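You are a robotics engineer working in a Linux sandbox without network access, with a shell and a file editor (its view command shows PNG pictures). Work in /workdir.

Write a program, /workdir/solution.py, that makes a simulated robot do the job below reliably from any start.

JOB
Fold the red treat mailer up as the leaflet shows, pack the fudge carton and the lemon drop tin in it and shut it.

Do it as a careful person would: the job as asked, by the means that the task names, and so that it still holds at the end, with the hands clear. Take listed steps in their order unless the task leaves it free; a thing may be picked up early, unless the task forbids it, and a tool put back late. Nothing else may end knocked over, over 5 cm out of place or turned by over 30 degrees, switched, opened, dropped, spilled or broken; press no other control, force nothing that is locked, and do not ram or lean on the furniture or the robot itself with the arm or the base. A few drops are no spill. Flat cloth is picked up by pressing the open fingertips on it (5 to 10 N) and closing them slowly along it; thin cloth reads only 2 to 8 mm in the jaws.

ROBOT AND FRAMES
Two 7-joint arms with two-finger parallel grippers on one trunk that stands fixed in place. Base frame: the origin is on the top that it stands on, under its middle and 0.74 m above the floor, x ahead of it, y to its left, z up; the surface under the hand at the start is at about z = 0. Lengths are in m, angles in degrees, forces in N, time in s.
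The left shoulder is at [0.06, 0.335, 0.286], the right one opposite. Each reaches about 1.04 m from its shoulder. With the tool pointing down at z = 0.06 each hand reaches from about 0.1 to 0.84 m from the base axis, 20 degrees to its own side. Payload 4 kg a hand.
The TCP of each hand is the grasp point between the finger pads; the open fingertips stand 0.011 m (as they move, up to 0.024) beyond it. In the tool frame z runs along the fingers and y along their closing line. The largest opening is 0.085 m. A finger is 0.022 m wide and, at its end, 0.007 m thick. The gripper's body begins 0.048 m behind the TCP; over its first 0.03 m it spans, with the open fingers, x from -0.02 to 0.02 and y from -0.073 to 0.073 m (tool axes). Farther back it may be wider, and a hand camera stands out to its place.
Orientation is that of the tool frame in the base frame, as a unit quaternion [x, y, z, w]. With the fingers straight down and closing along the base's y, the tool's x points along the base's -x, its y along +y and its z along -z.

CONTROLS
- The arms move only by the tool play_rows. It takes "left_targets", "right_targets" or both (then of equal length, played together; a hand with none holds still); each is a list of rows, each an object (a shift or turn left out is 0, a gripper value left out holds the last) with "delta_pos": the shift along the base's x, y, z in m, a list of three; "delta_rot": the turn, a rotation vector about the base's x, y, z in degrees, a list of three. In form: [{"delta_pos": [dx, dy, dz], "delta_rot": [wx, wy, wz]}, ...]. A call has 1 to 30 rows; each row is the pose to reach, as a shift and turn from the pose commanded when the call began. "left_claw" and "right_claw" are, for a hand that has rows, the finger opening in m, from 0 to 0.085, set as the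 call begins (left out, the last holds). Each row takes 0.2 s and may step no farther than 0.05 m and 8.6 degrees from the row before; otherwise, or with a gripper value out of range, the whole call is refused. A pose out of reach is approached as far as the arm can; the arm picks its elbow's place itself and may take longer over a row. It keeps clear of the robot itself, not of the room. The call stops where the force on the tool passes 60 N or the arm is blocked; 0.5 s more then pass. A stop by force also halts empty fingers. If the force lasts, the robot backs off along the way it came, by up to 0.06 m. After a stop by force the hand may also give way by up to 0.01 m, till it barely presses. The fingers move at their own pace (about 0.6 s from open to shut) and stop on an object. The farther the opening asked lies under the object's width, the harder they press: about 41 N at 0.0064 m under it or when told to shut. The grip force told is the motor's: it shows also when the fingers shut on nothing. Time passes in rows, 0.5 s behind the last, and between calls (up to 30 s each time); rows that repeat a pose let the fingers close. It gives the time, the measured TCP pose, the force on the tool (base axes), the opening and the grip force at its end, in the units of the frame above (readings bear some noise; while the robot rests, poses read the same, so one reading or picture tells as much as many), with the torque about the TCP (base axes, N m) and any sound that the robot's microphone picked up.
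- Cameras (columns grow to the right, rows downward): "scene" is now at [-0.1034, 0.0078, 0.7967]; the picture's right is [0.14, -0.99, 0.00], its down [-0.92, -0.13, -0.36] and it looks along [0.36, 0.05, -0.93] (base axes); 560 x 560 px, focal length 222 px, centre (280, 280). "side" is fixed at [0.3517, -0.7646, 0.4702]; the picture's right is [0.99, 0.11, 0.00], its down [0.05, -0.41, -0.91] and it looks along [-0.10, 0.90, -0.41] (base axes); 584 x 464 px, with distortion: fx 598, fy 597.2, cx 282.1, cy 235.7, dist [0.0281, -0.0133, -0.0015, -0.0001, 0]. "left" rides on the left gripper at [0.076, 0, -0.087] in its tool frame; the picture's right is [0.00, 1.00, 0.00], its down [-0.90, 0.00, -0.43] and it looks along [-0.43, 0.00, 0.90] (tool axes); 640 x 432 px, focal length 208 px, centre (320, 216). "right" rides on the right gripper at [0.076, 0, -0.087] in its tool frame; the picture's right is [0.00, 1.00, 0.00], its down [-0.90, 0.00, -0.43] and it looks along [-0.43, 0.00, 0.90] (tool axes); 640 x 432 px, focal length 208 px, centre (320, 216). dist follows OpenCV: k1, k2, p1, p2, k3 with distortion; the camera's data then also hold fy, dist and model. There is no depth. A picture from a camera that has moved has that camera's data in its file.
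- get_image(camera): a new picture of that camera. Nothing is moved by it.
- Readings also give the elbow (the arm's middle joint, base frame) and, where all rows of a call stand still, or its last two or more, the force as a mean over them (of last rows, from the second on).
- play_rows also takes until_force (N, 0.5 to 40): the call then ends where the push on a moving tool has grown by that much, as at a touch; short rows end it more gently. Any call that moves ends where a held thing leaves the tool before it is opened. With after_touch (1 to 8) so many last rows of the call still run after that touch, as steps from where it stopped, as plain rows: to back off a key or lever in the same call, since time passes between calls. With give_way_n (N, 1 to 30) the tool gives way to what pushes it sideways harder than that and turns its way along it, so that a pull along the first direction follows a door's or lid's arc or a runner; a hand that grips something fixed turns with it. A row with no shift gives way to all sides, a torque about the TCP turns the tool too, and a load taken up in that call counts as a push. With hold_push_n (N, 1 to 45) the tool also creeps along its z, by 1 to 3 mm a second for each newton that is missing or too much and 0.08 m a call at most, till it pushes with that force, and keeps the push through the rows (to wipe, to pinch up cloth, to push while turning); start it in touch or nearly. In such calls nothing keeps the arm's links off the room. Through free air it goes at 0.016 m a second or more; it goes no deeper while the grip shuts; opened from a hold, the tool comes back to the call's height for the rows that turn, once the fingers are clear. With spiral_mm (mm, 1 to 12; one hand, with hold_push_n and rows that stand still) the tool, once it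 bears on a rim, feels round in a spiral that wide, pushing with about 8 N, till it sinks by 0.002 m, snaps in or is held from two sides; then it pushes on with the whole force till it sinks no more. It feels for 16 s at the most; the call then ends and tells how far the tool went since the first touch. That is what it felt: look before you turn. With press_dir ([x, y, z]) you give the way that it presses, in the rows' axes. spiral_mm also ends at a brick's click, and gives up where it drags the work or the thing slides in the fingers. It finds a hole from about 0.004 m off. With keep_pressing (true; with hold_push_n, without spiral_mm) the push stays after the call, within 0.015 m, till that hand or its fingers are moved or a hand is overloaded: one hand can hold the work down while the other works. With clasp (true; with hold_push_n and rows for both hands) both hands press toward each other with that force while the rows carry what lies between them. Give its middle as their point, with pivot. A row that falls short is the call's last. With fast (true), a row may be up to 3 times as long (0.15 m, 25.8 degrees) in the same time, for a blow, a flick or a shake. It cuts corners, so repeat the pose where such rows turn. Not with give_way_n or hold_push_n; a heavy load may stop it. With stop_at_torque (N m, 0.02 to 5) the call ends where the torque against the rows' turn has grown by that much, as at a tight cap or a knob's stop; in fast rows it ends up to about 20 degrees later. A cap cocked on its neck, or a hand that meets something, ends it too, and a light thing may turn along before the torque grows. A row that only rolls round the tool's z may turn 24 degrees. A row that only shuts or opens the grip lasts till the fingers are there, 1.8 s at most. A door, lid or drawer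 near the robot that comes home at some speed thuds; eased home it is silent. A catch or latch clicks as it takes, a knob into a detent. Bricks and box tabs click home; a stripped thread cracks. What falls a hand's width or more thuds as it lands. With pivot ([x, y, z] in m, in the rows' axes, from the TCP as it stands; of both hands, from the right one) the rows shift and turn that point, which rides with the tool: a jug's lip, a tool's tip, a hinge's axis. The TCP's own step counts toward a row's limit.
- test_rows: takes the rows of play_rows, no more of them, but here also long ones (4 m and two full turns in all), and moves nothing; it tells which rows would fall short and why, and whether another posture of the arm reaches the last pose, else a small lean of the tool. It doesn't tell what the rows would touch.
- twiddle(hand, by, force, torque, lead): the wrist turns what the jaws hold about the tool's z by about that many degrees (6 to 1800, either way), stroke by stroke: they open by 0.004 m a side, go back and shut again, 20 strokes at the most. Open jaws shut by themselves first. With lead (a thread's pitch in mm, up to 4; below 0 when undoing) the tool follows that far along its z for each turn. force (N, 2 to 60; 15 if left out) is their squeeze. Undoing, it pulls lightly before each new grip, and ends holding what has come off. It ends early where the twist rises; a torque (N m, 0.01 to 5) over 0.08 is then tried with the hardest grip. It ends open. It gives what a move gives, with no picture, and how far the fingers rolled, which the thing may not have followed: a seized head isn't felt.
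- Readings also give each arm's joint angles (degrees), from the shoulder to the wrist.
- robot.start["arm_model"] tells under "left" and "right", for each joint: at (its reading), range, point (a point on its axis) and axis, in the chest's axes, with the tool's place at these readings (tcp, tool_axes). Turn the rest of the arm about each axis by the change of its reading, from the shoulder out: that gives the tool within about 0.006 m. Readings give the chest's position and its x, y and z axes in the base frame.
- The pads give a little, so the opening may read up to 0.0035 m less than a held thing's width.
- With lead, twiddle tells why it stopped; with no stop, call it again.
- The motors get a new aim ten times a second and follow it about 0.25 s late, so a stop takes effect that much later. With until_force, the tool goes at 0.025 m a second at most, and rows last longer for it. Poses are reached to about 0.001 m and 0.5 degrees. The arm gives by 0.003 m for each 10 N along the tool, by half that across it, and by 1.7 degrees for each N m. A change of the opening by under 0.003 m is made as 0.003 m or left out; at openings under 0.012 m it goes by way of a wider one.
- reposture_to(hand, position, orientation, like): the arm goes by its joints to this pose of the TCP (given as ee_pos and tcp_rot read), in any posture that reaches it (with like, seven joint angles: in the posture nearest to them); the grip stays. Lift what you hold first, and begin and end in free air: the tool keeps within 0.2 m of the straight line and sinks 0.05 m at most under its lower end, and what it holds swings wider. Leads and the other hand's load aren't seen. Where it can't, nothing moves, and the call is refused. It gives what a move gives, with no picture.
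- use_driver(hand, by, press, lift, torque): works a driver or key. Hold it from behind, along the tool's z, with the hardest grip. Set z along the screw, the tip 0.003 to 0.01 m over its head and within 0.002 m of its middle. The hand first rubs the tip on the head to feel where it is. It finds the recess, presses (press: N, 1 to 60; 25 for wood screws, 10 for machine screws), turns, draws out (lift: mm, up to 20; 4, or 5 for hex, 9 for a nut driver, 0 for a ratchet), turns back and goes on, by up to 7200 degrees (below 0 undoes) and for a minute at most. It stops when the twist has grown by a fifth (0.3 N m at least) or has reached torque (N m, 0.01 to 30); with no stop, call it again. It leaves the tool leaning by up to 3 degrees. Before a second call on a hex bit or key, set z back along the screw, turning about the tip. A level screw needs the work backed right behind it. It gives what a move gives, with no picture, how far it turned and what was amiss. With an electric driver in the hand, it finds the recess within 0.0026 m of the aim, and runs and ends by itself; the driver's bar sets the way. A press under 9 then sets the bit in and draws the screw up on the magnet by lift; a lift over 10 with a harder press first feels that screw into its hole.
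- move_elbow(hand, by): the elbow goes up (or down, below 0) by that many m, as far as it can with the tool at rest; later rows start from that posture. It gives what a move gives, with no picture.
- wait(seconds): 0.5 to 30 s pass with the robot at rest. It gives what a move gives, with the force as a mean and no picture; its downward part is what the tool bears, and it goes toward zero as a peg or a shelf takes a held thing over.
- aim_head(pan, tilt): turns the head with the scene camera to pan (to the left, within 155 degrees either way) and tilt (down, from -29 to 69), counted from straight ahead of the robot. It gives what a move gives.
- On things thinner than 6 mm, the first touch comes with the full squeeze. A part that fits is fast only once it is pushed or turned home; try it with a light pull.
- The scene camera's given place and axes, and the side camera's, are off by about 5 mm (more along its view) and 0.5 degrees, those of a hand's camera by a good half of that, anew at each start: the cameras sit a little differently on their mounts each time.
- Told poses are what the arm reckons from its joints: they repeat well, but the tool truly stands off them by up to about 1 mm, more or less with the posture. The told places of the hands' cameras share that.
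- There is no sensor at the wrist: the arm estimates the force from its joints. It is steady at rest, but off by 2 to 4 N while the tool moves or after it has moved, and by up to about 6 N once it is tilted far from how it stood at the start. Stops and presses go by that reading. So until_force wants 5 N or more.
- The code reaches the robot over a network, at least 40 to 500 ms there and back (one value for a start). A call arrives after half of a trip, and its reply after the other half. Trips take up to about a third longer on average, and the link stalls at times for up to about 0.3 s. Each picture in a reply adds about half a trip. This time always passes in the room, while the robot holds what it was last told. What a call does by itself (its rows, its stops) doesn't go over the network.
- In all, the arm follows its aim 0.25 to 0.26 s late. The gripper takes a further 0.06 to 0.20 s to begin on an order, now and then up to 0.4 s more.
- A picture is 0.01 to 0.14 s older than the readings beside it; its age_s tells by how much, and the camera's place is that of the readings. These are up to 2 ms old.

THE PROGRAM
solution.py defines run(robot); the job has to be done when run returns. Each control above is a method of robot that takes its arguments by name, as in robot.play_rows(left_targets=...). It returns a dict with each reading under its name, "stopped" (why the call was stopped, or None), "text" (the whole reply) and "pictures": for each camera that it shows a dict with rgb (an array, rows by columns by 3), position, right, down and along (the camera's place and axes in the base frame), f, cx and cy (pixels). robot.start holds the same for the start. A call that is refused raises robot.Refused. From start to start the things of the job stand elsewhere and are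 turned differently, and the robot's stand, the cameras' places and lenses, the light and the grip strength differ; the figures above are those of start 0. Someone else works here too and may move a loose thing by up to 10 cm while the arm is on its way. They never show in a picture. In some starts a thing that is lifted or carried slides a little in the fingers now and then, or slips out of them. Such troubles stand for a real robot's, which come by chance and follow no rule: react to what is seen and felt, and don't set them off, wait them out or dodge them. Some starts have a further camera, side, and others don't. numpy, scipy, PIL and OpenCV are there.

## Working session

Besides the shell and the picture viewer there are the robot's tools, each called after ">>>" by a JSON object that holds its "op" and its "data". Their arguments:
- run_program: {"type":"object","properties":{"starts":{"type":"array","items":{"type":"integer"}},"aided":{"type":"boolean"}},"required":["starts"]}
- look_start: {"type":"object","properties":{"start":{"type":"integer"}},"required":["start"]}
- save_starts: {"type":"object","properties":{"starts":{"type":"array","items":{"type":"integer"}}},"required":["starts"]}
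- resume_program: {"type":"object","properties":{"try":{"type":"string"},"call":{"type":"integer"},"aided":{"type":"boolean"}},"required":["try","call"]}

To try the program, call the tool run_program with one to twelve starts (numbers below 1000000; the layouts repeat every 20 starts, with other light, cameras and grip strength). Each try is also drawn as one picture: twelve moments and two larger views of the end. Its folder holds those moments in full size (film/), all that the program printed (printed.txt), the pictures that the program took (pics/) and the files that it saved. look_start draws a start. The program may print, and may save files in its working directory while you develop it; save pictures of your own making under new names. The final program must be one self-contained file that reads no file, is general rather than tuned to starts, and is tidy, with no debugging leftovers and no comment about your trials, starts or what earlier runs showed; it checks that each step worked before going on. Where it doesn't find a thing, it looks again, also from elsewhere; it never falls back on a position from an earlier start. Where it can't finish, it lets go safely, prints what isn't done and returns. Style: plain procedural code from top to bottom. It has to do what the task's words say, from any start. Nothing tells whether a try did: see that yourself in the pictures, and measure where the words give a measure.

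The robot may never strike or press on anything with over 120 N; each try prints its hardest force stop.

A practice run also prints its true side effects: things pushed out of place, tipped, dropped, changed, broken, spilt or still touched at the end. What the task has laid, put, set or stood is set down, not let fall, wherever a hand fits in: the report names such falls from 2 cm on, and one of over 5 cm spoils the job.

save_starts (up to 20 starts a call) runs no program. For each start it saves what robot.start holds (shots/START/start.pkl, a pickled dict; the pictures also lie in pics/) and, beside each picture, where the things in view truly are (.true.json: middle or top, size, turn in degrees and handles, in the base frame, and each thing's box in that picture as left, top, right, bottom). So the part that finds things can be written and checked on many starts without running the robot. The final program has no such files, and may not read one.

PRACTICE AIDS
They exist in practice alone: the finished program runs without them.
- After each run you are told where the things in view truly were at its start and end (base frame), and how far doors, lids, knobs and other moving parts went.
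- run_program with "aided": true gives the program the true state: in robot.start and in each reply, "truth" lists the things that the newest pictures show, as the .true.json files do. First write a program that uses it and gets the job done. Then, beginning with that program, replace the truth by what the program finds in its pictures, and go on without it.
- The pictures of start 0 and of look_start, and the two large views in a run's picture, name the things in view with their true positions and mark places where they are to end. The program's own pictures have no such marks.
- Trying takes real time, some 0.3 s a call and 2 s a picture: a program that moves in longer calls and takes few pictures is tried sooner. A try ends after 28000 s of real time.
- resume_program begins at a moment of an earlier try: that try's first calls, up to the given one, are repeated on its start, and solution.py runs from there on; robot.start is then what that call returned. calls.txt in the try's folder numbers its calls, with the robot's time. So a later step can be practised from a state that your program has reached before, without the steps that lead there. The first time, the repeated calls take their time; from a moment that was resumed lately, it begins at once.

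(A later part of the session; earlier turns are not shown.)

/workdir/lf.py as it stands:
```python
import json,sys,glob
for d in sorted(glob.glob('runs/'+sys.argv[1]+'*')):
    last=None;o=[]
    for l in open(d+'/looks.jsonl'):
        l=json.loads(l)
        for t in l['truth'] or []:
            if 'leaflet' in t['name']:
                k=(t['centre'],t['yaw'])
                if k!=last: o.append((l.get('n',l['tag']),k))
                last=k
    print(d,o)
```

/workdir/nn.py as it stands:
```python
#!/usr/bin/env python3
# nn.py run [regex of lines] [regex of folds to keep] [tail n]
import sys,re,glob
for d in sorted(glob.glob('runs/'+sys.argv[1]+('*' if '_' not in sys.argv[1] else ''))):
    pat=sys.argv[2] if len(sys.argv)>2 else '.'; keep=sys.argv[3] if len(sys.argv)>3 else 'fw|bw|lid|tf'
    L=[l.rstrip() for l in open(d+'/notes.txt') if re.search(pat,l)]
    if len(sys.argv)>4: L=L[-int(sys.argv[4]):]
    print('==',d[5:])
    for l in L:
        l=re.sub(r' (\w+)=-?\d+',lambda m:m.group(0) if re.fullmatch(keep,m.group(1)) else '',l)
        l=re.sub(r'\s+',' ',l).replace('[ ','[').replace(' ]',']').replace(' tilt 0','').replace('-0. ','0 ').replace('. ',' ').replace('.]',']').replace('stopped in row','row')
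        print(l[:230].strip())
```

>>> {"op": "run_program", "data": {"starts": [101,103,104,106,108,110,111,112], "aided": true}}

```text
start 101: the program ran to its end; ended at 714 s after 396 calls; force stops 0; side effects: none; picture: runs/075_start101/film.png
truly, at the start (base frame, m): red treat mailer middle [0.201, -0.024, 0.002], turned -136.0 degrees; fudge carton middle [0.197, -0.305, 0.009], turned -114.0 degrees; red treat mailer inside top [0.204, -0.027, 0.003], turned -136.0 degrees; lemon drop tin middle [0.383, -0.338, 0.009], turned -173.0 degrees; red treat mailer left lid wing middle [0.387, -0.068, 0.002], turned to 0.0 degrees (shut 90.0, open 0.0); red treat mailer left back ear middle [0.337, -0.003, 0.002], turned to 0.0 degrees (shut 90.0, open 0.0); red treat mailer lid middle [0.312, -0.139, 0.002], turned to -0.0 degrees (shut 90.0, open 0.0); red treat mailer back wall middle [0.257, -0.082, 0.002], turned to -0.0 degrees (shut 90.0, open 0.0); red treat mailer tuck flap middle [0.364, -0.193, 0.002], turned to -0.0 degrees (shut 90.0, open 0.0); red treat mailer left outer wall middle [0.29, 0.061, 0.002], turned to -0.0 degrees (shut 90.0, open 0.0); mailer leaflet middle [0.623, -0.082, 0.133], turned -84.0 degrees; red treat mailer left wall top middle [0.313, 0.083, 0.002], turned to -0.0 degrees (shut 90.0, open 0.0); red treat mailer left inner wall middle [0.335, 0.105, 0.002], turned to -0.0 degrees (shut 90.0, open 0.0); red treat mailer right lid wing middle [0.238, -0.211, 0.002], turned to 0.0 degrees (shut 90.0, open 0.0); red treat mailer right back ear middle [0.176, -0.159, 0.002], turned to 0.0 degrees (shut 90.0, open 0.0); red treat mailer left front ear middle [0.227, 0.111, 0.002], turned to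 -0.0 degrees (shut 90.0, open 0.0)
truly, at the end (base frame, m): red treat mailer middle [0.393, -0.01, 0.002], turned -180.0 degrees; fudge carton middle [0.421, -0.023, 0.012], turned 180.0 degrees; red treat mailer inside top [0.393, -0.014, 0.003], turned -180.0 degrees; lemon drop tin middle [0.341, -0.009, 0.012], turned -171.0 degrees; red treat mailer right wall top middle [0.303, -0.01, 0.059], turned to 91.3 degrees (shut 90.0, open 0.0); red treat mailer back wall middle [0.394, -0.061, 0.031], turned to 91.2 degrees (shut 90.0, open 0.0); red treat mailer lid middle [0.393, -0.01, 0.057], turned to 91.5 degrees (shut 90.0, open 0.0); red treat mailer front wall middle [0.393, 0.042, 0.03], turned to 89.2 degrees (shut 90.0, open 0.0); red treat mailer tuck flap middle [0.393, 0.039, 0.029], turned to 88.1 degrees (shut 90.0, open 0.0); red treat mailer right inner wall middle [0.307, -0.01, 0.031], turned to 88.0 degrees (shut 90.0, open 0.0); red treat mailer right outer wall middle [0.3, -0.01, 0.031], turned to 89.5 degrees (shut 90.0, open 0.0); red treat mailer left wall top middle [0.484, -0.009, 0.059], turned to 92.1 degrees (shut 90.0, open 0.0); red treat mailer left back ear middle [0.484, -0.038, 0.029], turned to 89.5 degrees (shut 90.0, open 0.0); red treat mailer left lid wing middle [0.475, -0.011, 0.036], turned to 92.0 degrees (shut 90.0, open 0.0); red treat mailer left front ear middle [0.483, 0.02, 0.029], turned to 89.4 degrees (shut 90.0, open 0.0); red treat mailer left inner wall middle [0.48, -0.01, 0.031], turned to 87.2 degrees (shut 90.0, open 0.0)
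truly, parts that move: red treat mailer left lid wing turns from 90 (shut) to 0 (open) degrees: 0 at the start, 0 to 162.1 on the way, 92 at the end; red treat mailer left back ear turns from 90 (shut) to 0 (open) degrees: 0 at the start, -6.7 to 146.6 on the way, 89.5 at the end; red treat mailer lid turns from 90 (shut) to 0 (open) degrees: -0 at the start, -18.5 to 91.5 on the way, 91.5 at the end; red treat mailer back wall turns from 90 (shut) to 0 (open) degrees: -0 at the start, -0 to 139.4 on the way, 91.2 at the end; red treat mailer tuck flap turns from 90 (shut) to 0 (open) degrees: -0 at the start, -3.1 to 117.6 on the way, 88.1 at the end; red treat mailer left outer wall turns from 90 (shut) to 0 (open) degrees: -0 at the start, -0 to 90.5 on the way, 89.5 at the end; red treat mailer left wall top turns from 90 (shut) to 0 (open) degrees: -0 at the start, -0 to 99.2 on the way, 92.1 at the end; red treat mailer left inner wall turns from 90 (shut) to 0 (open) degrees: -0 at the start, -0 to 109.6 on the way, 87.2 at the end
The mailer is folded, packed and shut.

start 103: the program ran to its end; ended at 643 s after 409 calls; force stops 0; side effects: none; picture: runs/075_start103/film.png
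truly, at the start (base frame, m): red treat mailer middle [0.322, 0.154, 0.002], turned 83.0 degrees; fudge carton middle [0.222, -0.066, 0.009], turned -23.0 degrees; red treat mailer inside top [0.318, 0.154, 0.003], turned 83.0 degrees; lemon drop tin middle [0.216, -0.198, 0.009], turned 118.0 degrees; red treat mailer right front ear middle [0.415, 0.255, 0.002], turned to -0.0 degrees (shut 90.0, open 0.0); red treat mailer front wall middle [0.402, 0.144, 0.002], turned to 0.0 degrees (shut 90.0, open 0.0); red treat mailer right outer wall middle [0.337, 0.275, 0.002], turned to -0.0 degrees (shut 90.0, open 0.0); red treat mailer right wall top middle [0.342, 0.307, 0.002], turned to -0.0 degrees (shut 90.0, open 0.0); red treat mailer right inner wall middle [0.345, 0.338, 0.002], turned to -0.0 degrees (shut 90.0, open 0.0); red treat mailer left inner wall middle [0.299, -0.031, 0.002], turned to -0.0 degrees (shut 90.0, open 0.0); red treat mailer left front ear middle [0.387, 0.032, 0.002], turned to -0.0 degrees (shut 90.0, open 0.0); red treat mailer right back ear middle [0.258, 0.275, 0.002], turned to 0.0 degrees (shut 90.0, open 0.0); red treat mailer left wall top middle [0.303, 0.0, 0.002], turned to -0.0 degrees (shut 90.0, open 0.0); mailer leaflet middle [0.658, 0.115, 0.133], turned -82.0 degrees; red treat mailer back wall middle [0.242, 0.164, 0.002], turned to -0.0 degrees (shut 90.0, open 0.0); red treat mailer left outer wall middle [0.307, 0.032, 0.002], turned to -0.0 degrees (shut 90.0, open 0.0)
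truly, at the end (base frame, m): red treat mailer middle [0.394, -0.014, 0.002], turned 180.0 degrees; fudge carton middle [0.422, -0.033, 0.012], turned -2.0 degrees; red treat mailer inside top [0.394, -0.018, 0.003], turned 180.0 degrees; lemon drop tin middle [0.345, -0.012, 0.012], turned 79.0 degrees; red treat mailer right wall top middle [0.304, -0.013, 0.059], turned to 91.9 degrees (shut 90.0, open 0.0); red treat mailer back wall middle [0.394, -0.065, 0.031], turned to 91.2 degrees (shut 90.0, open 0.0); red treat mailer lid middle [0.394, -0.014, 0.057], turned to 91.5 degrees (shut 90.0, open 0.0); red treat mailer right back ear middle [0.304, -0.042, 0.029], turned to 89.4 degrees (shut 90.0, open 0.0); red treat mailer right lid wing middle [0.313, -0.014, 0.036], turned to 91.1 degrees (shut 90.0, open 0.0); red treat mailer front wall middle [0.395, 0.038, 0.03], turned to 89.3 degrees (shut 90.0, open 0.0); red treat mailer tuck flap middle [0.395, 0.035, 0.029], turned to 88.0 degrees (shut 90.0, open 0.0); red treat mailer right inner wall middle [0.308, -0.013, 0.031], turned to 87.4 degrees (shut 90.0, open 0.0); red treat mailer right front ear middle [0.304, 0.016, 0.029], turned to 89.4 degrees (shut 90.0, open 0.0); red treat mailer right outer wall middle [0.301, -0.013, 0.031], turned to 89.5 degrees (shut 90.0, open 0.0); red treat mailer left wall top middle [0.485, -0.014, 0.059], turned to 92.4 degrees (shut 90.0, open 0.0); red treat mailer left back ear middle [0.484, -0.043, 0.029], turned to 89.5 degrees (shut 90.0, open 0.0)
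truly, parts that move: red treat mailer right front ear turns from 90 (shut) to 0 (open) degrees: -0 at the start, -27.9 to 160.9 on the way, 89.4 at the end; red treat mailer front wall turns from 90 (shut) to 0 (open) degrees: 0 at the start, 0 to 146.5 on the way, 89.3 at the end; red treat mailer right outer wall turns from 90 (shut) to 0 (open) degrees: -0 at the start, -0.3 to 90.4 on the way, 89.5 at the end; red treat mailer right wall top turns from 90 (shut) to 0 (open) degrees: -0 at the start, -1 to 98.9 on the way, 91.9 at the end; red treat mailer right inner wall turns from 90 (shut) to 0 (open) degrees: -0 at the start, -0 to 100.6 on the way, 87.4 at the end; red treat mailer left inner wall turns from 90 (shut) to 0 (open) degrees: -0 at the start, -0 to 110.9 on the way, 86.9 at the end; red treat mailer left front ear turns from 90 (shut) to 0 (open) degrees: -0 at the start, -27.9 to 159.2 on the way, 89.4 at the end; red treat mailer right back ear turns from 90 (shut) to 0 (open) degrees: 0 at the start, -6.7 to 145.7 on the way, 89.4 at the end
The mailer is folded, packed and shut.

start 104: the program ran to its end; ended at 784 s after 398 calls; force stops 0; side effects: none; picture: runs/075_start104/film.png
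truly, at the start (base frame, m): red treat mailer middle [0.285, -0.172, 0.002], turned 70.0 degrees; fudge carton middle [0.381, 0.161, 0.009], turned 78.0 degrees; red treat mailer inside top [0.281, -0.171, 0.003], turned 70.0 degrees; lemon drop tin middle [0.249, 0.097, 0.009], turned -16.0 degrees; red treat mailer front wall middle [0.36, -0.2, 0.002], turned to 0.0 degrees (shut 90.0, open 0.0); red treat mailer left front ear middle [0.321, -0.305, 0.002], turned to -0.0 degrees (shut 90.0, open 0.0); red treat mailer right inner wall middle [0.349, 0.003, 0.002], turned to -0.0 degrees (shut 90.0, open 0.0); red treat mailer right front ear middle [0.398, -0.094, 0.002], turned to -0.0 degrees (shut 90.0, open 0.0); red treat mailer right wall top middle [0.339, -0.027, 0.002], turned to -0.0 degrees (shut 90.0, open 0.0); red treat mailer right outer wall middle [0.327, -0.057, 0.002], turned to -0.0 degrees (shut 90.0, open 0.0); red treat mailer left outer wall middle [0.243, -0.287, 0.002], turned to -0.0 degrees (shut 90.0, open 0.0); red treat mailer left wall top middle [0.232, -0.317, 0.002], turned to -0.0 degrees (shut 90.0, open 0.0); red treat mailer right back ear middle [0.25, -0.039, 0.002], turned to 0.0 degrees (shut 90.0, open 0.0); red treat mailer left inner wall middle [0.221, -0.347, 0.002], turned to -0.0 degrees (shut 90.0, open 0.0); red treat mailer back wall middle [0.209, -0.144, 0.002], turned to -0.0 degrees (shut 90.0, open 0.0); red treat mailer left back ear middle [0.172, -0.25, 0.002], turned to 0.0 degrees (shut 90.0, open 0.0)
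truly, at the end (base frame, m): red treat mailer middle [0.398, 0.014, 0.002], turned 0.0 degrees; fudge carton middle [0.425, 0.028, 0.012], turned 179.0 degrees; red treat mailer inside top [0.398, 0.018, 0.003], turned 0.0 degrees; lemon drop tin middle [0.346, 0.014, 0.012], turned 37.0 degrees; red treat mailer left wall top middle [0.307, 0.014, 0.059], turned to 92.6 degrees (shut 90.0, open 0.0); red treat mailer back wall middle [0.397, 0.065, 0.031], turned to 91.2 degrees (shut 90.0, open 0.0); red treat mailer lid middle [0.398, 0.015, 0.057], turned to 91.5 degrees (shut 90.0, open 0.0); red treat mailer left back ear middle [0.307, 0.042, 0.029], turned to 89.5 degrees (shut 90.0, open 0.0); red treat mailer left lid wing middle [0.316, 0.015, 0.036], turned to 90.6 degrees (shut 90.0, open 0.0); red treat mailer front wall middle [0.398, -0.038, 0.03], turned to 89.3 degrees (shut 90.0, open 0.0); red treat mailer tuck flap middle [0.398, -0.035, 0.029], turned to 88.1 degrees (shut 90.0, open 0.0); red treat mailer left inner wall middle [0.311, 0.014, 0.031], turned to 86.6 degrees (shut 90.0, open 0.0); red treat mailer left outer wall middle [0.304, 0.014, 0.031], turned to 89.5 degrees (shut 90.0, open 0.0); red treat mailer left front ear middle [0.308, -0.016, 0.029], turned to 89.4 degrees (shut 90.0, open 0.0); red treat mailer right wall top middle [0.488, 0.015, 0.059], turned to 91.2 degrees (shut 90.0, open 0.0); red treat mailer right back ear middle [0.488, 0.043, 0.029], turned to 89.4 degrees (shut 90.0, open 0.0)
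truly, parts that move: red treat mailer front wall turns from 90 (shut) to 0 (open) degrees: 0 at the start, 0 to 145.7 on the way, 89.3 at the end; red treat mailer left front ear turns from 90 (shut) to 0 (open) degrees: -0 at the start, -26.1 to 163.2 on the way, 89.4 at the end; red treat mailer right inner wall turns from 90 (shut) to 0 (open) degrees: -0 at the start, -0 to 111.1 on the way, 88 at the end; red treat mailer right front ear turns from 90 (shut) to 0 (open) degrees: -0 at the start, -26.1 to 158.6 on the way, 89.4 at the end; red treat mailer right wall top turns from 90 (shut) to 0 (open) degrees: -0 at the start, -0.6 to 99.1 on the way, 91.2 at the end; red treat mailer right outer wall turns from 90 (shut) to 0 (open) degrees: -0 at the start, -0.6 to 90.4 on the way, 89.5 at the end; red treat mailer left outer wall turns from 90 (shut) to 0 (open) degrees: -0 at the start, -0 to 90.5 on the way, 89.5 at the end; red treat mailer left wall top turns from 90 (shut) to 0 (open) degrees: -0 at the start, -0 to 98.7 on the way, 92.6 at the end
The mailer is folded, packed and shut.

start 106: the program ran to its end; ended at 654 s after 402 calls; force stops 0; side effects: none; picture: runs/075_start106/film.png
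truly, at the start (base frame, m): red treat mailer middle [0.32, 0.131, 0.002], turned 101.0 degrees; fudge carton middle [0.194, -0.201, 0.009], turned -158.0 degrees; red treat mailer inside top [0.316, 0.13, 0.003], turned 101.0 degrees; lemon drop tin middle [0.412, -0.16, 0.009], turned 172.0 degrees; mailer leaflet middle [0.637, 0.252, 0.133], turned -74.0 degrees; red treat mailer right front ear middle [0.376, 0.257, 0.002], turned to -0.0 degrees (shut 90.0, open 0.0); red treat mailer front wall middle [0.399, 0.147, 0.002], turned to 0.0 degrees (shut 90.0, open 0.0); red treat mailer right outer wall middle [0.296, 0.251, 0.002], turned to -0.0 degrees (shut 90.0, open 0.0); red treat mailer right wall top middle [0.29, 0.283, 0.002], turned to -0.0 degrees (shut 90.0, open 0.0); red treat mailer right inner wall middle [0.284, 0.314, 0.002], turned to -0.0 degrees (shut 90.0, open 0.0); red treat mailer left front ear middle [0.42, 0.036, 0.002], turned to -0.0 degrees (shut 90.0, open 0.0); red treat mailer left inner wall middle [0.357, -0.052, 0.002], turned to -0.0 degrees (shut 90.0, open 0.0); red treat mailer left wall top middle [0.351, -0.021, 0.002], turned to -0.0 degrees (shut 90.0, open 0.0); red treat mailer right back ear middle [0.221, 0.226, 0.002], turned to 0.0 degrees (shut 90.0, open 0.0); red treat mailer left outer wall middle [0.345, 0.011, 0.002], turned to -0.0 degrees (shut 90.0, open 0.0); red treat mailer back wall middle [0.241, 0.115, 0.002], turned to -0.0 degrees (shut 90.0, open 0.0)
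truly, at the end (base frame, m): red treat mailer middle [0.395, -0.015, 0.002], turned -180.0 degrees; fudge carton middle [0.425, -0.034, 0.012], turned 180.0 degrees; red treat mailer inside top [0.396, -0.019, 0.003], turned -180.0 degrees; lemon drop tin middle [0.344, -0.013, 0.012], turned 147.0 degrees; red treat mailer right wall top middle [0.305, -0.015, 0.059], turned to 92.2 degrees (shut 90.0, open 0.0); red treat mailer back wall middle [0.396, -0.065, 0.031], turned to 91.2 degrees (shut 90.0, open 0.0); red treat mailer lid middle [0.395, -0.015, 0.057], turned to 91.5 degrees (shut 90.0, open 0.0); red treat mailer right back ear middle [0.305, -0.043, 0.029], turned to 89.5 degrees (shut 90.0, open 0.0); red treat mailer right lid wing middle [0.313, -0.016, 0.036], turned to 89.9 degrees (shut 90.0, open 0.0); red treat mailer front wall middle [0.395, 0.037, 0.03], turned to 89.3 degrees (shut 90.0, open 0.0); red treat mailer tuck flap middle [0.395, 0.034, 0.029], turned to 88.1 degrees (shut 90.0, open 0.0); red treat mailer right inner wall middle [0.309, -0.015, 0.031], turned to 87.1 degrees (shut 90.0, open 0.0); red treat mailer right outer wall middle [0.302, -0.015, 0.031], turned to 89.5 degrees (shut 90.0, open 0.0); red treat mailer right front ear middle [0.305, 0.015, 0.029], turned to 89.4 degrees (shut 90.0, open 0.0); red treat mailer left wall top middle [0.486, -0.014, 0.059], turned to 92.6 degrees (shut 90.0, open 0.0); red treat mailer left back ear middle [0.486, -0.043, 0.029], turned to 89.5 degrees (shut 90.0, open 0.0)
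truly, parts that move: red treat mailer right front ear turns from 90 (shut) to 0 (open) degrees: -0 at the start, -27.9 to 161.1 on the way, 89.4 at the end; red treat mailer front wall turns from 90 (shut) to 0 (open) degrees: 0 at the start, 0 to 146.9 on the way, 89.3 at the end; red treat mailer right outer wall turns from 90 (shut) to 0 (open) degrees: -0 at the start, -0.1 to 90.5 on the way, 89.5 at the end; red treat mailer right wall top turns from 90 (shut) to 0 (open) degrees: -0 at the start, -0.8 to 98.8 on the way, 92.2 at the end; red treat mailer right inner wall turns from 90 (shut) to 0 (open) degrees: -0 at the start, -0 to 105.3 on the way, 87.1 at the end; red treat mailer left front ear turns from 90 (shut) to 0 (open) degrees: -0 at the start, -27.9 to 160.1 on the way, 89.4 at the end; red treat mailer left inner wall turns from 90 (shut) to 0 (open) degrees: -0 at the start, -0 to 99.7 on the way, 86.7 at the end; red treat mailer left wall top turns from 90 (shut) to 0 (open) degrees: -0 at the start, -0 to 98.9 on the way, 92.6 at the end
The mailer is folded, packed and shut.

start 108: the program ran to its end; ended at 628 s after 431 calls; force stops 0; side effects: none; picture: runs/075_start108/film.png
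truly, at the start (base frame, m): red treat mailer middle [0.256, 0.175, 0.002], turned -113.0 degrees; fudge carton middle [0.435, -0.175, 0.009], turned 79.0 degrees; red treat mailer inside top [0.26, 0.174, 0.003], turned -113.0 degrees; lemon drop tin middle [0.137, -0.165, 0.009], turned -24.0 degrees; red treat mailer left lid wing middle [0.443, 0.207, 0.002], turned to 0.0 degrees (shut 90.0, open 0.0); red treat mailer left back ear middle [0.373, 0.248, 0.002], turned to 0.0 degrees (shut 90.0, open 0.0); red treat mailer left inner wall middle [0.329, 0.347, 0.002], turned to -0.0 degrees (shut 90.0, open 0.0); red treat mailer left wall top middle [0.317, 0.318, 0.002], turned to -0.0 degrees (shut 90.0, open 0.0); red treat mailer left outer wall middle [0.304, 0.288, 0.002], turned to -0.0 degrees (shut 90.0, open 0.0); red treat mailer lid middle [0.403, 0.113, 0.002], turned to -0.0 degrees (shut 90.0, open 0.0); red treat mailer tuck flap middle [0.472, 0.083, 0.002], turned to -0.0 degrees (shut 90.0, open 0.0); red treat mailer back wall middle [0.33, 0.144, 0.002], turned to -0.0 degrees (shut 90.0, open 0.0); mailer leaflet middle [0.674, 0.091, 0.133], turned -93.0 degrees; red treat mailer right lid wing middle [0.362, 0.018, 0.002], turned to 0.0 degrees (shut 90.0, open 0.0); red treat mailer left front ear middle [0.227, 0.31, 0.002], turned to -0.0 degrees (shut 90.0, open 0.0); red treat mailer right back ear middle [0.285, 0.041, 0.002], turned to 0.0 degrees (shut 90.0, open 0.0)
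truly, at the end (base frame, m): red treat mailer middle [0.395, -0.015, 0.002], turned -180.0 degrees; fudge carton middle [0.423, -0.03, 0.012], turned -1.0 degrees; red treat mailer inside top [0.395, -0.019, 0.003], turned -180.0 degrees; lemon drop tin middle [0.344, -0.011, 0.012], turned 136.0 degrees; red treat mailer right wall top middle [0.304, -0.016, 0.059], turned to 91.5 degrees (shut 90.0, open 0.0); red treat mailer back wall middle [0.395, -0.066, 0.031], turned to 91.2 degrees (shut 90.0, open 0.0); red treat mailer lid middle [0.395, -0.016, 0.057], turned to 91.5 degrees (shut 90.0, open 0.0); red treat mailer right back ear middle [0.305, -0.044, 0.029], turned to 89.4 degrees (shut 90.0, open 0.0); red treat mailer right lid wing middle [0.312, -0.017, 0.036], turned to 88.9 degrees (shut 90.0, open 0.0); red treat mailer front wall middle [0.395, 0.037, 0.03], turned to 89.2 degrees (shut 90.0, open 0.0); red treat mailer tuck flap middle [0.395, 0.034, 0.029], turned to 88.1 degrees (shut 90.0, open 0.0); red treat mailer right inner wall middle [0.308, -0.016, 0.031], turned to 87.8 degrees (shut 90.0, open 0.0); red treat mailer right outer wall middle [0.301, -0.016, 0.031], turned to 89.5 degrees (shut 90.0, open 0.0); red treat mailer right front ear middle [0.304, 0.014, 0.029], turned to 89.4 degrees (shut 90.0, open 0.0); red treat mailer left wall top middle [0.485, -0.015, 0.059], turned to 92.1 degrees (shut 90.0, open 0.0); red treat mailer left back ear middle [0.485, -0.044, 0.029], turned to 89.4 degrees (shut 90.0, open 0.0)
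truly, parts that move: red treat mailer left lid wing turns from 90 (shut) to 0 (open) degrees: 0 at the start, -0.1 to 156.5 on the way, 88.9 at the end; red treat mailer left back ear turns from 90 (shut) to 0 (open) degrees: 0 at the start, -6.9 to 145.8 on the way, 89.4 at the end; red treat mailer left inner wall turns from 90 (shut) to 0 (open) degrees: -0 at the start, -0 to 110.4 on the way, 87.2 at the end; red treat mailer left wall top turns from 90 (shut) to 0 (open) degrees: -0 at the start, -0 to 98.9 on the way, 92.1 at the end; red treat mailer left outer wall turns from 90 (shut) to 0 (open) degrees: -0 at the start, -0 to 90.5 on the way, 89.5 at the end; red treat mailer lid turns from 90 (shut) to 0 (open) degrees: -0 at the start, -18.1 to 91.5 on the way, 91.5 at the end; red treat mailer tuck flap turns from 90 (shut) to 0 (open) degrees: -0 at the start, -1.8 to 117 on the way, 88.1 at the end; red treat mailer back wall turns from 90 (shut) to 0 (open) degrees: -0 at the start, -0 to 139.5 on the way, 91.2 at the end
The mailer is folded, packed and shut.

start 110: the program ran to its end; ended at 621 s after 401 calls; force stops 0; side effects: none; picture: runs/075_start110/film.png
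truly, at the start (base frame, m): red treat mailer middle [0.386, 0.141, 0.002], turned 106.0 degrees; fudge carton middle [0.384, -0.13, 0.009], turned -89.0 degrees; red treat mailer inside top [0.382, 0.14, 0.003], turned 106.0 degrees; lemon drop tin middle [0.132, -0.115, 0.009], turned -180.0 degrees; mailer leaflet middle [0.638, 0.146, 0.133], turned -84.0 degrees; red treat mailer right front ear middle [0.431, 0.27, 0.002], turned to -0.0 degrees (shut 90.0, open 0.0); red treat mailer front wall middle [0.463, 0.163, 0.002], turned to 0.0 degrees (shut 90.0, open 0.0); red treat mailer right outer wall middle [0.353, 0.258, 0.002], turned to -0.0 degrees (shut 90.0, open 0.0); red treat mailer right wall top middle [0.344, 0.29, 0.002], turned to -0.0 degrees (shut 90.0, open 0.0); red treat mailer right inner wall middle [0.335, 0.32, 0.002], turned to -0.0 degrees (shut 90.0, open 0.0); red treat mailer left front ear middle [0.493, 0.054, 0.002], turned to -0.0 degrees (shut 90.0, open 0.0); red treat mailer right back ear middle [0.279, 0.227, 0.002], turned to 0.0 degrees (shut 90.0, open 0.0); red treat mailer back wall middle [0.309, 0.118, 0.002], turned to -0.0 degrees (shut 90.0, open 0.0); red treat mailer left inner wall middle [0.438, -0.038, 0.002], turned to -0.0 degrees (shut 90.0, open 0.0); red treat mailer left outer wall middle [0.42, 0.023, 0.002], turned to -0.0 degrees (shut 90.0, open 0.0); red treat mailer left wall top middle [0.429, -0.008, 0.002], turned to -0.0 degrees (shut 90.0, open 0.0)
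truly, at the end (base frame, m): red treat mailer middle [0.396, -0.013, 0.002], turned -180.0 degrees; fudge carton middle [0.425, -0.028, 0.012], turned 180.0 degrees; red treat mailer inside top [0.396, -0.017, 0.003], turned -180.0 degrees; lemon drop tin middle [0.346, -0.012, 0.012], turned 109.0 degrees; red treat mailer right wall top middle [0.306, -0.014, 0.059], turned to 91.6 degrees (shut 90.0, open 0.0); red treat mailer back wall middle [0.397, -0.064, 0.031], turned to 91.2 degrees (shut 90.0, open 0.0); red treat mailer lid middle [0.396, -0.013, 0.057], turned to 91.5 degrees (shut 90.0, open 0.0); red treat mailer right back ear middle [0.306, -0.042, 0.029], turned to 89.4 degrees (shut 90.0, open 0.0); red treat mailer right lid wing middle [0.314, -0.015, 0.036], turned to 90.2 degrees (shut 90.0, open 0.0); red treat mailer front wall middle [0.396, 0.039, 0.03], turned to 89.2 degrees (shut 90.0, open 0.0); red treat mailer tuck flap middle [0.396, 0.036, 0.029], turned to 88.1 degrees (shut 90.0, open 0.0); red treat mailer right inner wall middle [0.31, -0.014, 0.031], turned to 87.7 degrees (shut 90.0, open 0.0); red treat mailer right front ear middle [0.306, 0.016, 0.029], turned to 89.4 degrees (shut 90.0, open 0.0); red treat mailer right outer wall middle [0.303, -0.014, 0.031], turned to 89.5 degrees (shut 90.0, open 0.0); red treat mailer left wall top middle [0.486, -0.012, 0.059], turned to 92.0 degrees (shut 90.0, open 0.0); red treat mailer left back ear middle [0.486, -0.041, 0.029], turned to 89.4 degrees (shut 90.0, open 0.0)
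truly, parts that move: red treat mailer right front ear turns from 90 (shut) to 0 (open) degrees: -0 at the start, -27.9 to 159.9 on the way, 89.4 at the end; red treat mailer front wall turns from 90 (shut) to 0 (open) degrees: 0 at the start, 0 to 146.9 on the way, 89.2 at the end; red treat mailer right outer wall turns from 90 (shut) to 0 (open) degrees: -0 at the start, -0 to 90.4 on the way, 89.5 at the end; red treat mailer right wall top turns from 90 (shut) to 0 (open) degrees: -0 at the start, -0.9 to 98.6 on the way, 91.6 at the end; red treat mailer right inner wall turns from 90 (shut) to 0 (open) degrees: -0 at the start, -0 to 99.3 on the way, 87.7 at the end; red treat mailer left front ear turns from 90 (shut) to 0 (open) degrees: -0 at the start, -27.9 to 162 on the way, 89.4 at the end; red treat mailer right back ear turns from 90 (shut) to 0 (open) degrees: 0 at the start, -7.7 to 145.8 on the way, 89.4 at the end; red treat mailer back wall turns from 90 (shut) to 0 (open) degrees: -0 at the start, -0 to 139.8 on the way, 91.2 at the end
The mailer is folded, packed and shut.

start 111: the program ran to its end; ended at 736 s after 406 calls; force stops 0; side effects: none; picture: runs/075_start111/film.png
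truly, at the start (base frame, m): red treat mailer middle [0.297, 0.151, 0.002], turned -168.0 degrees; fudge carton middle [0.238, -0.227, 0.009], turned -161.0 degrees; red treat mailer inside top [0.298, 0.147, 0.003], turned -168.0 degrees; lemon drop tin middle [0.352, -0.206, 0.009], turned 160.0 degrees; red treat mailer left outer wall middle [0.417, 0.176, 0.002], turned to -0.0 degrees (shut 90.0, open 0.0); red treat mailer left wall top middle [0.449, 0.182, 0.002], turned to -0.0 degrees (shut 90.0, open 0.0); red treat mailer left inner wall middle [0.48, 0.189, 0.002], turned to -0.0 degrees (shut 90.0, open 0.0); red treat mailer left front ear middle [0.391, 0.251, 0.002], turned to -0.0 degrees (shut 90.0, open 0.0); red treat mailer left back ear middle [0.423, 0.096, 0.002], turned to 0.0 degrees (shut 90.0, open 0.0); red treat mailer front wall middle [0.281, 0.23, 0.002], turned to 0.0 degrees (shut 90.0, open 0.0); red treat mailer tuck flap middle [0.344, -0.079, 0.002], turned to -0.0 degrees (shut 90.0, open 0.0); red treat mailer back wall middle [0.313, 0.072, 0.002], turned to -0.0 degrees (shut 90.0, open 0.0); red treat mailer left lid wing middle [0.43, 0.015, 0.002], turned to 0.0 degrees (shut 90.0, open 0.0); mailer leaflet middle [0.67, -0.01, 0.133], turned -84.0 degrees; red treat mailer lid middle [0.329, -0.005, 0.002], turned to -0.0 degrees (shut 90.0, open 0.0); red treat mailer right front ear middle [0.171, 0.206, 0.002], turned to -0.0 degrees (shut 90.0, open 0.0)
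truly, at the end (base frame, m): red treat mailer middle [0.395, -0.014, 0.002], turned -179.0 degrees; fudge carton middle [0.425, -0.039, 0.012], turned -180.0 degrees; red treat mailer inside top [0.395, -0.018, 0.003], turned -179.0 degrees; lemon drop tin middle [0.345, -0.014, 0.012], turned 136.0 degrees; red treat mailer right wall top middle [0.305, -0.015, 0.059], turned to 91.7 degrees (shut 90.0, open 0.0); red treat mailer back wall middle [0.396, -0.065, 0.031], turned to 91.2 degrees (shut 90.0, open 0.0); red treat mailer lid middle [0.395, -0.015, 0.057], turned to 91.5 degrees (shut 90.0, open 0.0); red treat mailer right back ear middle [0.305, -0.043, 0.029], turned to 89.4 degrees (shut 90.0, open 0.0); red treat mailer right lid wing middle [0.313, -0.016, 0.036], turned to 90.3 degrees (shut 90.0, open 0.0); red treat mailer front wall middle [0.395, 0.038, 0.03], turned to 89.2 degrees (shut 90.0, open 0.0); red treat mailer tuck flap middle [0.395, 0.035, 0.029], turned to 88.1 degrees (shut 90.0, open 0.0); red treat mailer right inner wall middle [0.309, -0.015, 0.031], turned to 87.6 degrees (shut 90.0, open 0.0); red treat mailer right outer wall middle [0.302, -0.015, 0.031], turned to 89.5 degrees (shut 90.0, open 0.0); red treat mailer right front ear middle [0.305, 0.014, 0.029], turned to 89.4 degrees (shut 90.0, open 0.0); red treat mailer left wall top middle [0.485, -0.013, 0.059], turned to 92.3 degrees (shut 90.0, open 0.0); red treat mailer left back ear middle [0.485, -0.042, 0.029], turned to 89.5 degrees (shut 90.0, open 0.0)
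truly, parts that move: red treat mailer left outer wall turns from 90 (shut) to 0 (open) degrees: -0 at the start, -0 to 90.5 on the way, 89.5 at the end; red treat mailer left wall top turns from 90 (shut) to 0 (open) degrees: -0 at the start, -0 to 98.8 on the way, 92.3 at the end; red treat mailer left inner wall turns from 90 (shut) to 0 (open) degrees: -0 at the start, -0 to 110.4 on the way, 87 at the end; red treat mailer left front ear turns from 90 (shut) to 0 (open) degrees: -0 at the start, -27.9 to 161.6 on the way, 89.4 at the end; red treat mailer left back ear turns from 90 (shut) to 0 (open) degrees: 0 at the start, -10.1 to 145.3 on the way, 89.5 at the end; red treat mailer front wall turns from 90 (shut) to 0 (open) degrees: 0 at the start, 0 to 146.4 on the way, 89.2 at the end; red treat mailer tuck flap turns from 90 (shut) to 0 (open) degrees: -0 at the start, -2.3 to 116.9 on the way, 88.1 at the end; red treat mailer back wall turns from 90 (shut) to 0 (open) degrees: -0 at the start, -0 to 141 on the way, 91.2 at the end
The mailer is folded, packed and shut.

start 112: the program ran to its end; ended at 725 s after 506 calls; force stops 0; side effects: none; picture: runs/075_start112/film.png
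truly, at the start (base frame, m): red treat mailer middle [0.291, 0.125, 0.002], turned -27.0 degrees; fudge carton middle [0.349, -0.066, 0.009], turned 177.0 degrees; red treat mailer inside top [0.293, 0.128, 0.003], turned -27.0 degrees; lemon drop tin middle [0.251, -0.192, 0.009], turned -142.0 degrees; red treat mailer lid middle [0.363, 0.267, 0.002], turned to -0.0 degrees (shut 90.0, open 0.0); red treat mailer right lid wing middle [0.455, 0.221, 0.002], turned to 0.0 degrees (shut 90.0, open 0.0); red treat mailer back wall middle [0.327, 0.197, 0.002], turned to -0.0 degrees (shut 90.0, open 0.0); red treat mailer tuck flap middle [0.396, 0.334, 0.002], turned to -0.0 degrees (shut 90.0, open 0.0); red treat mailer right back ear middle [0.427, 0.145, 0.002], turned to 0.0 degrees (shut 90.0, open 0.0); red treat mailer right front ear middle [0.356, 0.004, 0.002], turned to -0.0 degrees (shut 90.0, open 0.0); red treat mailer right inner wall middle [0.457, 0.041, 0.002], turned to -0.0 degrees (shut 90.0, open 0.0); red treat mailer left lid wing middle [0.271, 0.314, 0.002], turned to 0.0 degrees (shut 90.0, open 0.0); red treat mailer right wall top middle [0.429, 0.055, 0.002], turned to -0.0 degrees (shut 90.0, open 0.0); red treat mailer left back ear middle [0.226, 0.246, 0.002], turned to 0.0 degrees (shut 90.0, open 0.0); red treat mailer right outer wall middle [0.4, 0.07, 0.002], turned to -0.0 degrees (shut 90.0, open 0.0); mailer leaflet middle [0.663, 0.154, 0.133], turned -94.0 degrees
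truly, at the end (base frame, m): red treat mailer middle [0.395, -0.013, 0.002], turned 179.0 degrees; fudge carton middle [0.423, -0.033, 0.012], turned 178.0 degrees; red treat mailer right wall top middle [0.305, -0.012, 0.06], turned to 89.6 degrees (shut 90.0, open 0.0); red treat mailer back wall middle [0.394, -0.064, 0.031], turned to 91.2 degrees (shut 90.0, open 0.0); red treat mailer lid middle [0.395, -0.014, 0.057], turned to 91.5 degrees (shut 90.0, open 0.0); red treat mailer right back ear middle [0.304, -0.04, 0.029], turned to 89.4 degrees (shut 90.0, open 0.0); red treat mailer right lid wing middle [0.313, -0.013, 0.036], turned to 90.5 degrees (shut 90.0, open 0.0); red treat mailer front wall middle [0.396, 0.039, 0.03], turned to 89.3 degrees (shut 90.0, open 0.0); red treat mailer tuck flap middle [0.395, 0.036, 0.029], turned to 88.1 degrees (shut 90.0, open 0.0); red treat mailer right front ear middle [0.305, 0.018, 0.029], turned to 89.4 degrees (shut 90.0, open 0.0); red treat mailer right inner wall middle [0.308, -0.012, 0.031], turned to 89.7 degrees (shut 90.0, open 0.0); red treat mailer right outer wall middle [0.301, -0.012, 0.031], turned to 89.5 degrees (shut 90.0, open 0.0); red treat mailer left wall top middle [0.485, -0.015, 0.06], turned to 90.2 degrees (shut 90.0, open 0.0); red treat mailer left back ear middle [0.484, -0.043, 0.029], turned to 89.4 degrees (shut 90.0, open 0.0); red treat mailer left lid wing middle [0.476, -0.015, 0.036], turned to 91.7 degrees (shut 90.0, open 0.0); red treat mailer left inner wall middle [0.481, -0.014, 0.031], turned to 89.1 degrees (shut 90.0, open 0.0)
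truly, parts that move: red treat mailer lid turns from 90 (shut) to 0 (open) degrees: -0 at the start, -21.8 to 91.5 on the way, 91.5 at the end; red treat mailer right lid wing turns from 90 (shut) to 0 (open) degrees: 0 at the start, -0.5 to 160.8 on the way, 90.5 at the end; red treat mailer back wall turns from 90 (shut) to 0 (open) degrees: -0 at the start, -0 to 140 on the way, 91.2 at the end; red treat mailer tuck flap turns from 90 (shut) to 0 (open) degrees: -0 at the start, -3.4 to 118.2 on the way, 88.1 at the end; red treat mailer right back ear turns from 90 (shut) to 0 (open) degrees: 0 at the start, -8.1 to 147.3 on the way, 89.4 at the end; red treat mailer right front ear turns from 90 (shut) to 0 (open) degrees: -0 at the start, -26.8 to 160.7 on the way, 89.4 at the end; red treat mailer right inner wall turns from 90 (shut) to 0 (open) degrees: -0 at the start, -0 to 110.3 on the way, 89.7 at the end; red treat mailer left lid wing turns from 90 (shut) to 0 (open) degrees: 0 at the start, -0.2 to 162.4 on the way, 91.7 at the end
The mailer is folded, packed and shut.
```

```bash
cd /workdir; cp -r dev dev_backup_0110; python3 lf.py 075; python3 nn.py 075 'WRONG|SHORT|SLIP|dragged|floor~[0-68]|thud|force' 'xx' | cut -c1-200; for d in runs/075*; do echo $d $(for w in cage lift picked 'lid gripped' 'wall gripped' drawn swung ' ear ' under curled half pressed ' wing ' home; do echo -n "$w:$(grep -c "#[0-9]* ${w# }" $d/notes.txt) "; done); done
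```

```text
runs/075_start101 [(4, ([0.623, -0.082, 0.133], -84.0))]
runs/075_start103 [(4, ([0.658, 0.115, 0.133], -82.0))]
runs/075_start104 []
runs/075_start106 [(4, ([0.637, 0.252, 0.133], -74.0))]
runs/075_start108 [(4, ([0.674, 0.091, 0.133], -93.0))]
runs/075_start110 [(4, ([0.638, 0.146, 0.133], -84.0))]
runs/075_start111 [(50, ([0.67, -0.01, 0.133], -84.0))]
runs/075_start112 [(4, ([0.663, 0.154, 0.133], -94.0))]
== 075_start101
> #20 row 4 (right hand): the force on the tool changed by as much as was a
> #60 SHORT right 4
> #80 SHORT left 7
> #306 row 4 (right hand): the force on the tool changed by as much as was a
> #322 row 4 (right hand): the force on the tool changed by as much as was a
== 075_start103
> #20 row 4 (right hand): the force on the tool changed by as much as was a
> #33 row 4 (right hand): the force on the tool changed by as much as was a
> #64 SHORT right 6
> #84 SHORT left 5
> #308 row 4 (right hand): the force on the tool changed by as much as was a
508 #321 dragged R d[0.2 -0.5 4.3] z44.9 F[-1 0 10] | off -0.8 -5.9 -0.1 f(-27 20 z12 a-1)
> #336 row 4 (right hand): the force on the tool changed by as much as was a
== 075_start104
> #20 row 4 (left hand): the force on the tool changed by as much as was as
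> #33 row 4 (left hand): the force on the tool changed by as much as was as
> #64 SHORT right 5
> #84 SHORT left 5
> #309 row 4 (left hand): the force on the tool changed by as much as was as
> #325 row 4 (left hand): the force on the tool changed by as much as was as
== 075_start106
> #20 row 4 (right hand): the force on the tool changed by as much as was a
> #33 row 4 (right hand): the force on the tool changed by as much as was a
> #64 SHORT right 5
> #84 SHORT left 5
375 #222 FOLD floor~10 | off -1.8 0.5 -0.7 tilt 10
> #311 row 4 (right hand): the force on the tool changed by as much as was a
> #328 row 4 (right hand): the force on the tool changed by as much as was a
== 075_start108
> #20 row 4 (right hand): the force on the tool changed by as much as was a
> #33 row 4 (right hand): the force on the tool changed by as much as was a
> #73 SHORT right 5
> #94 SHORT left 6
> #319 row 4 (right hand): the force on the tool changed by as much as was a
494 #334 SLIPPED R d[0 0 0] z127.8 F[0 -1 0]
> #357 row 4 (right hand): the force on the tool changed by as much as was a
== 075_start110
> #20 row 4 (right hand): the force on the tool changed by as much as was a
> #33 row 4 (right hand): the force on the tool changed by as much as was a
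> #64 SHORT right 5
> #85 SHORT left 5
> #312 row 4 (right hand): the force on the tool changed by as much as was a
> #328 row 4 (right hand): the force on the tool changed by as much as was a
== 075_start111
> #20 row 4 (right hand): the force on the tool changed by as much as was a
> #33 row 4 (right hand): the force on the tool changed by as much as was a
> #73 SHORT right 5
> #93 SHORT left 6
> #317 row 4 (right hand): the force on the tool changed by as much as was a
> #333 row 4 (right hand): the force on the tool changed by as much as was a
== 075_start112
> #20 row 4 (right hand): the force on the tool changed by as much as was a
> #33 row 4 (right hand): the force on the tool changed by as much as was a
> #63 SHORT right 5
> #84 SHORT left 7
> #308 row 4 (right hand): the force on the tool changed by as much as was a
> #324 row 4 (right hand): the force on the tool changed by as much as was a
497 #338 dragged R d[-0.2 -1 4.3] z44.9 F[-4 -4 16] | off 0.6 -6.5 0.6 f(-29 18 z12 a0) l(51 8 z11 a4)
512 #350 dragged R d[0 -1.4 4.4] z45.0 F[-2 -6 18] | off 0.4 -4.8 0.6 f(-28 19 z12 a0) l(51 8 z11 a4)
527 #362 dragged R d[-0.3 -1.3 4.3] z44.9 F[-5 -3 16] | off -0.3 -5.2 0.6 f(-29 20 z12 a-1) l(51 10 z11 a4)
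542 #374 dragged R d[0.1 -2 4.4] z45.0 F[-4 -3 16] | off 0.5 -5.5 0.7 f(-28 19 z12 a-1) l(52 9 z11 a4)
558 #386 dragged R d[-0.3 -1.5 4.2] z44.8 F[-3 -5 17] | off 0.5 -5.2 0.6 f(-28 19 z12 a-1) l(51 8 z11 a4)
573 #398 dragged R d[-0.1 -1.4 4.3] z44.9 F[-4 -4 15] | off 1.1 -3.9 0.3 f(-29 19 z12 a-1) l(51 9 z11 a4)
589 #410 dragged R d[-0.3 -1.9 4.2] z44.8 F[-4 -6 16] | off -0.5 -3.3 0.4 f(-28 19 z12 a-1) l(52 9 z11 a5)
604 #422 dragged R d[-0.1 -2.3 4.3] z44.9 F[-5 -4 17] | off 0.2 -3.2 0.4 f(-29 19 z12 a-1) l(51 8 z11 a4)
620 #434 dragged R d[0.2 -1.7 4.2] z44.8 F[-4 -4 18] | off 0.7 -4.0 0.4 f(-29 20 z12 a-1) l(51 8 z11 a4)
runs/075_start101 cage:2 lift:4 picked:3 lid gripped:4 wall gripped:2 drawn:1 swung:1 ear :4 under:2 curled:2 half:2 pressed:2 wing :2 home:1
runs/075_start103 cage:1 lift:4 picked:4 lid gripped:4 wall gripped:2 drawn:1 swung:1 ear :4 under:2 curled:2 half:2 pressed:2 wing :2 home:1
runs/075_start104 cage:1 lift:4 picked:4 lid gripped:4 wall gripped:2 drawn:1 swung:1 ear :4 under:2 curled:2 half:2 pressed:2 wing :2 home:1
runs/075_start106 cage:1 lift:4 picked:4 lid gripped:4 wall gripped:2 drawn:1 swung:1 ear :4 under:2 curled:2 half:2 pressed:2 wing :2 home:1
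runs/075_start108 cage:2 lift:4 picked:5 lid gripped:4 wall gripped:2 drawn:1 swung:1 ear :4 under:2 curled:2 half:2 pressed:2 wing :2 home:1
runs/075_start110 cage:1 lift:4 picked:4 lid gripped:4 wall gripped:2 drawn:1 swung:1 ear :4 under:2 curled:2 half:2 pressed:2 wing :2 home:1
runs/075_start111 cage:2 lift:4 picked:4 lid gripped:4 wall gripped:2 drawn:1 swung:1 ear :4 under:2 curled:2 half:2 pressed:2 wing :2 home:1
runs/075_start112 cage:1 lift:4 picked:4 lid gripped:4 wall gripped:2 drawn:1 swung:1 ear :4 under:2 curled:2 half:2 pressed:2 wing :2 home:1
```

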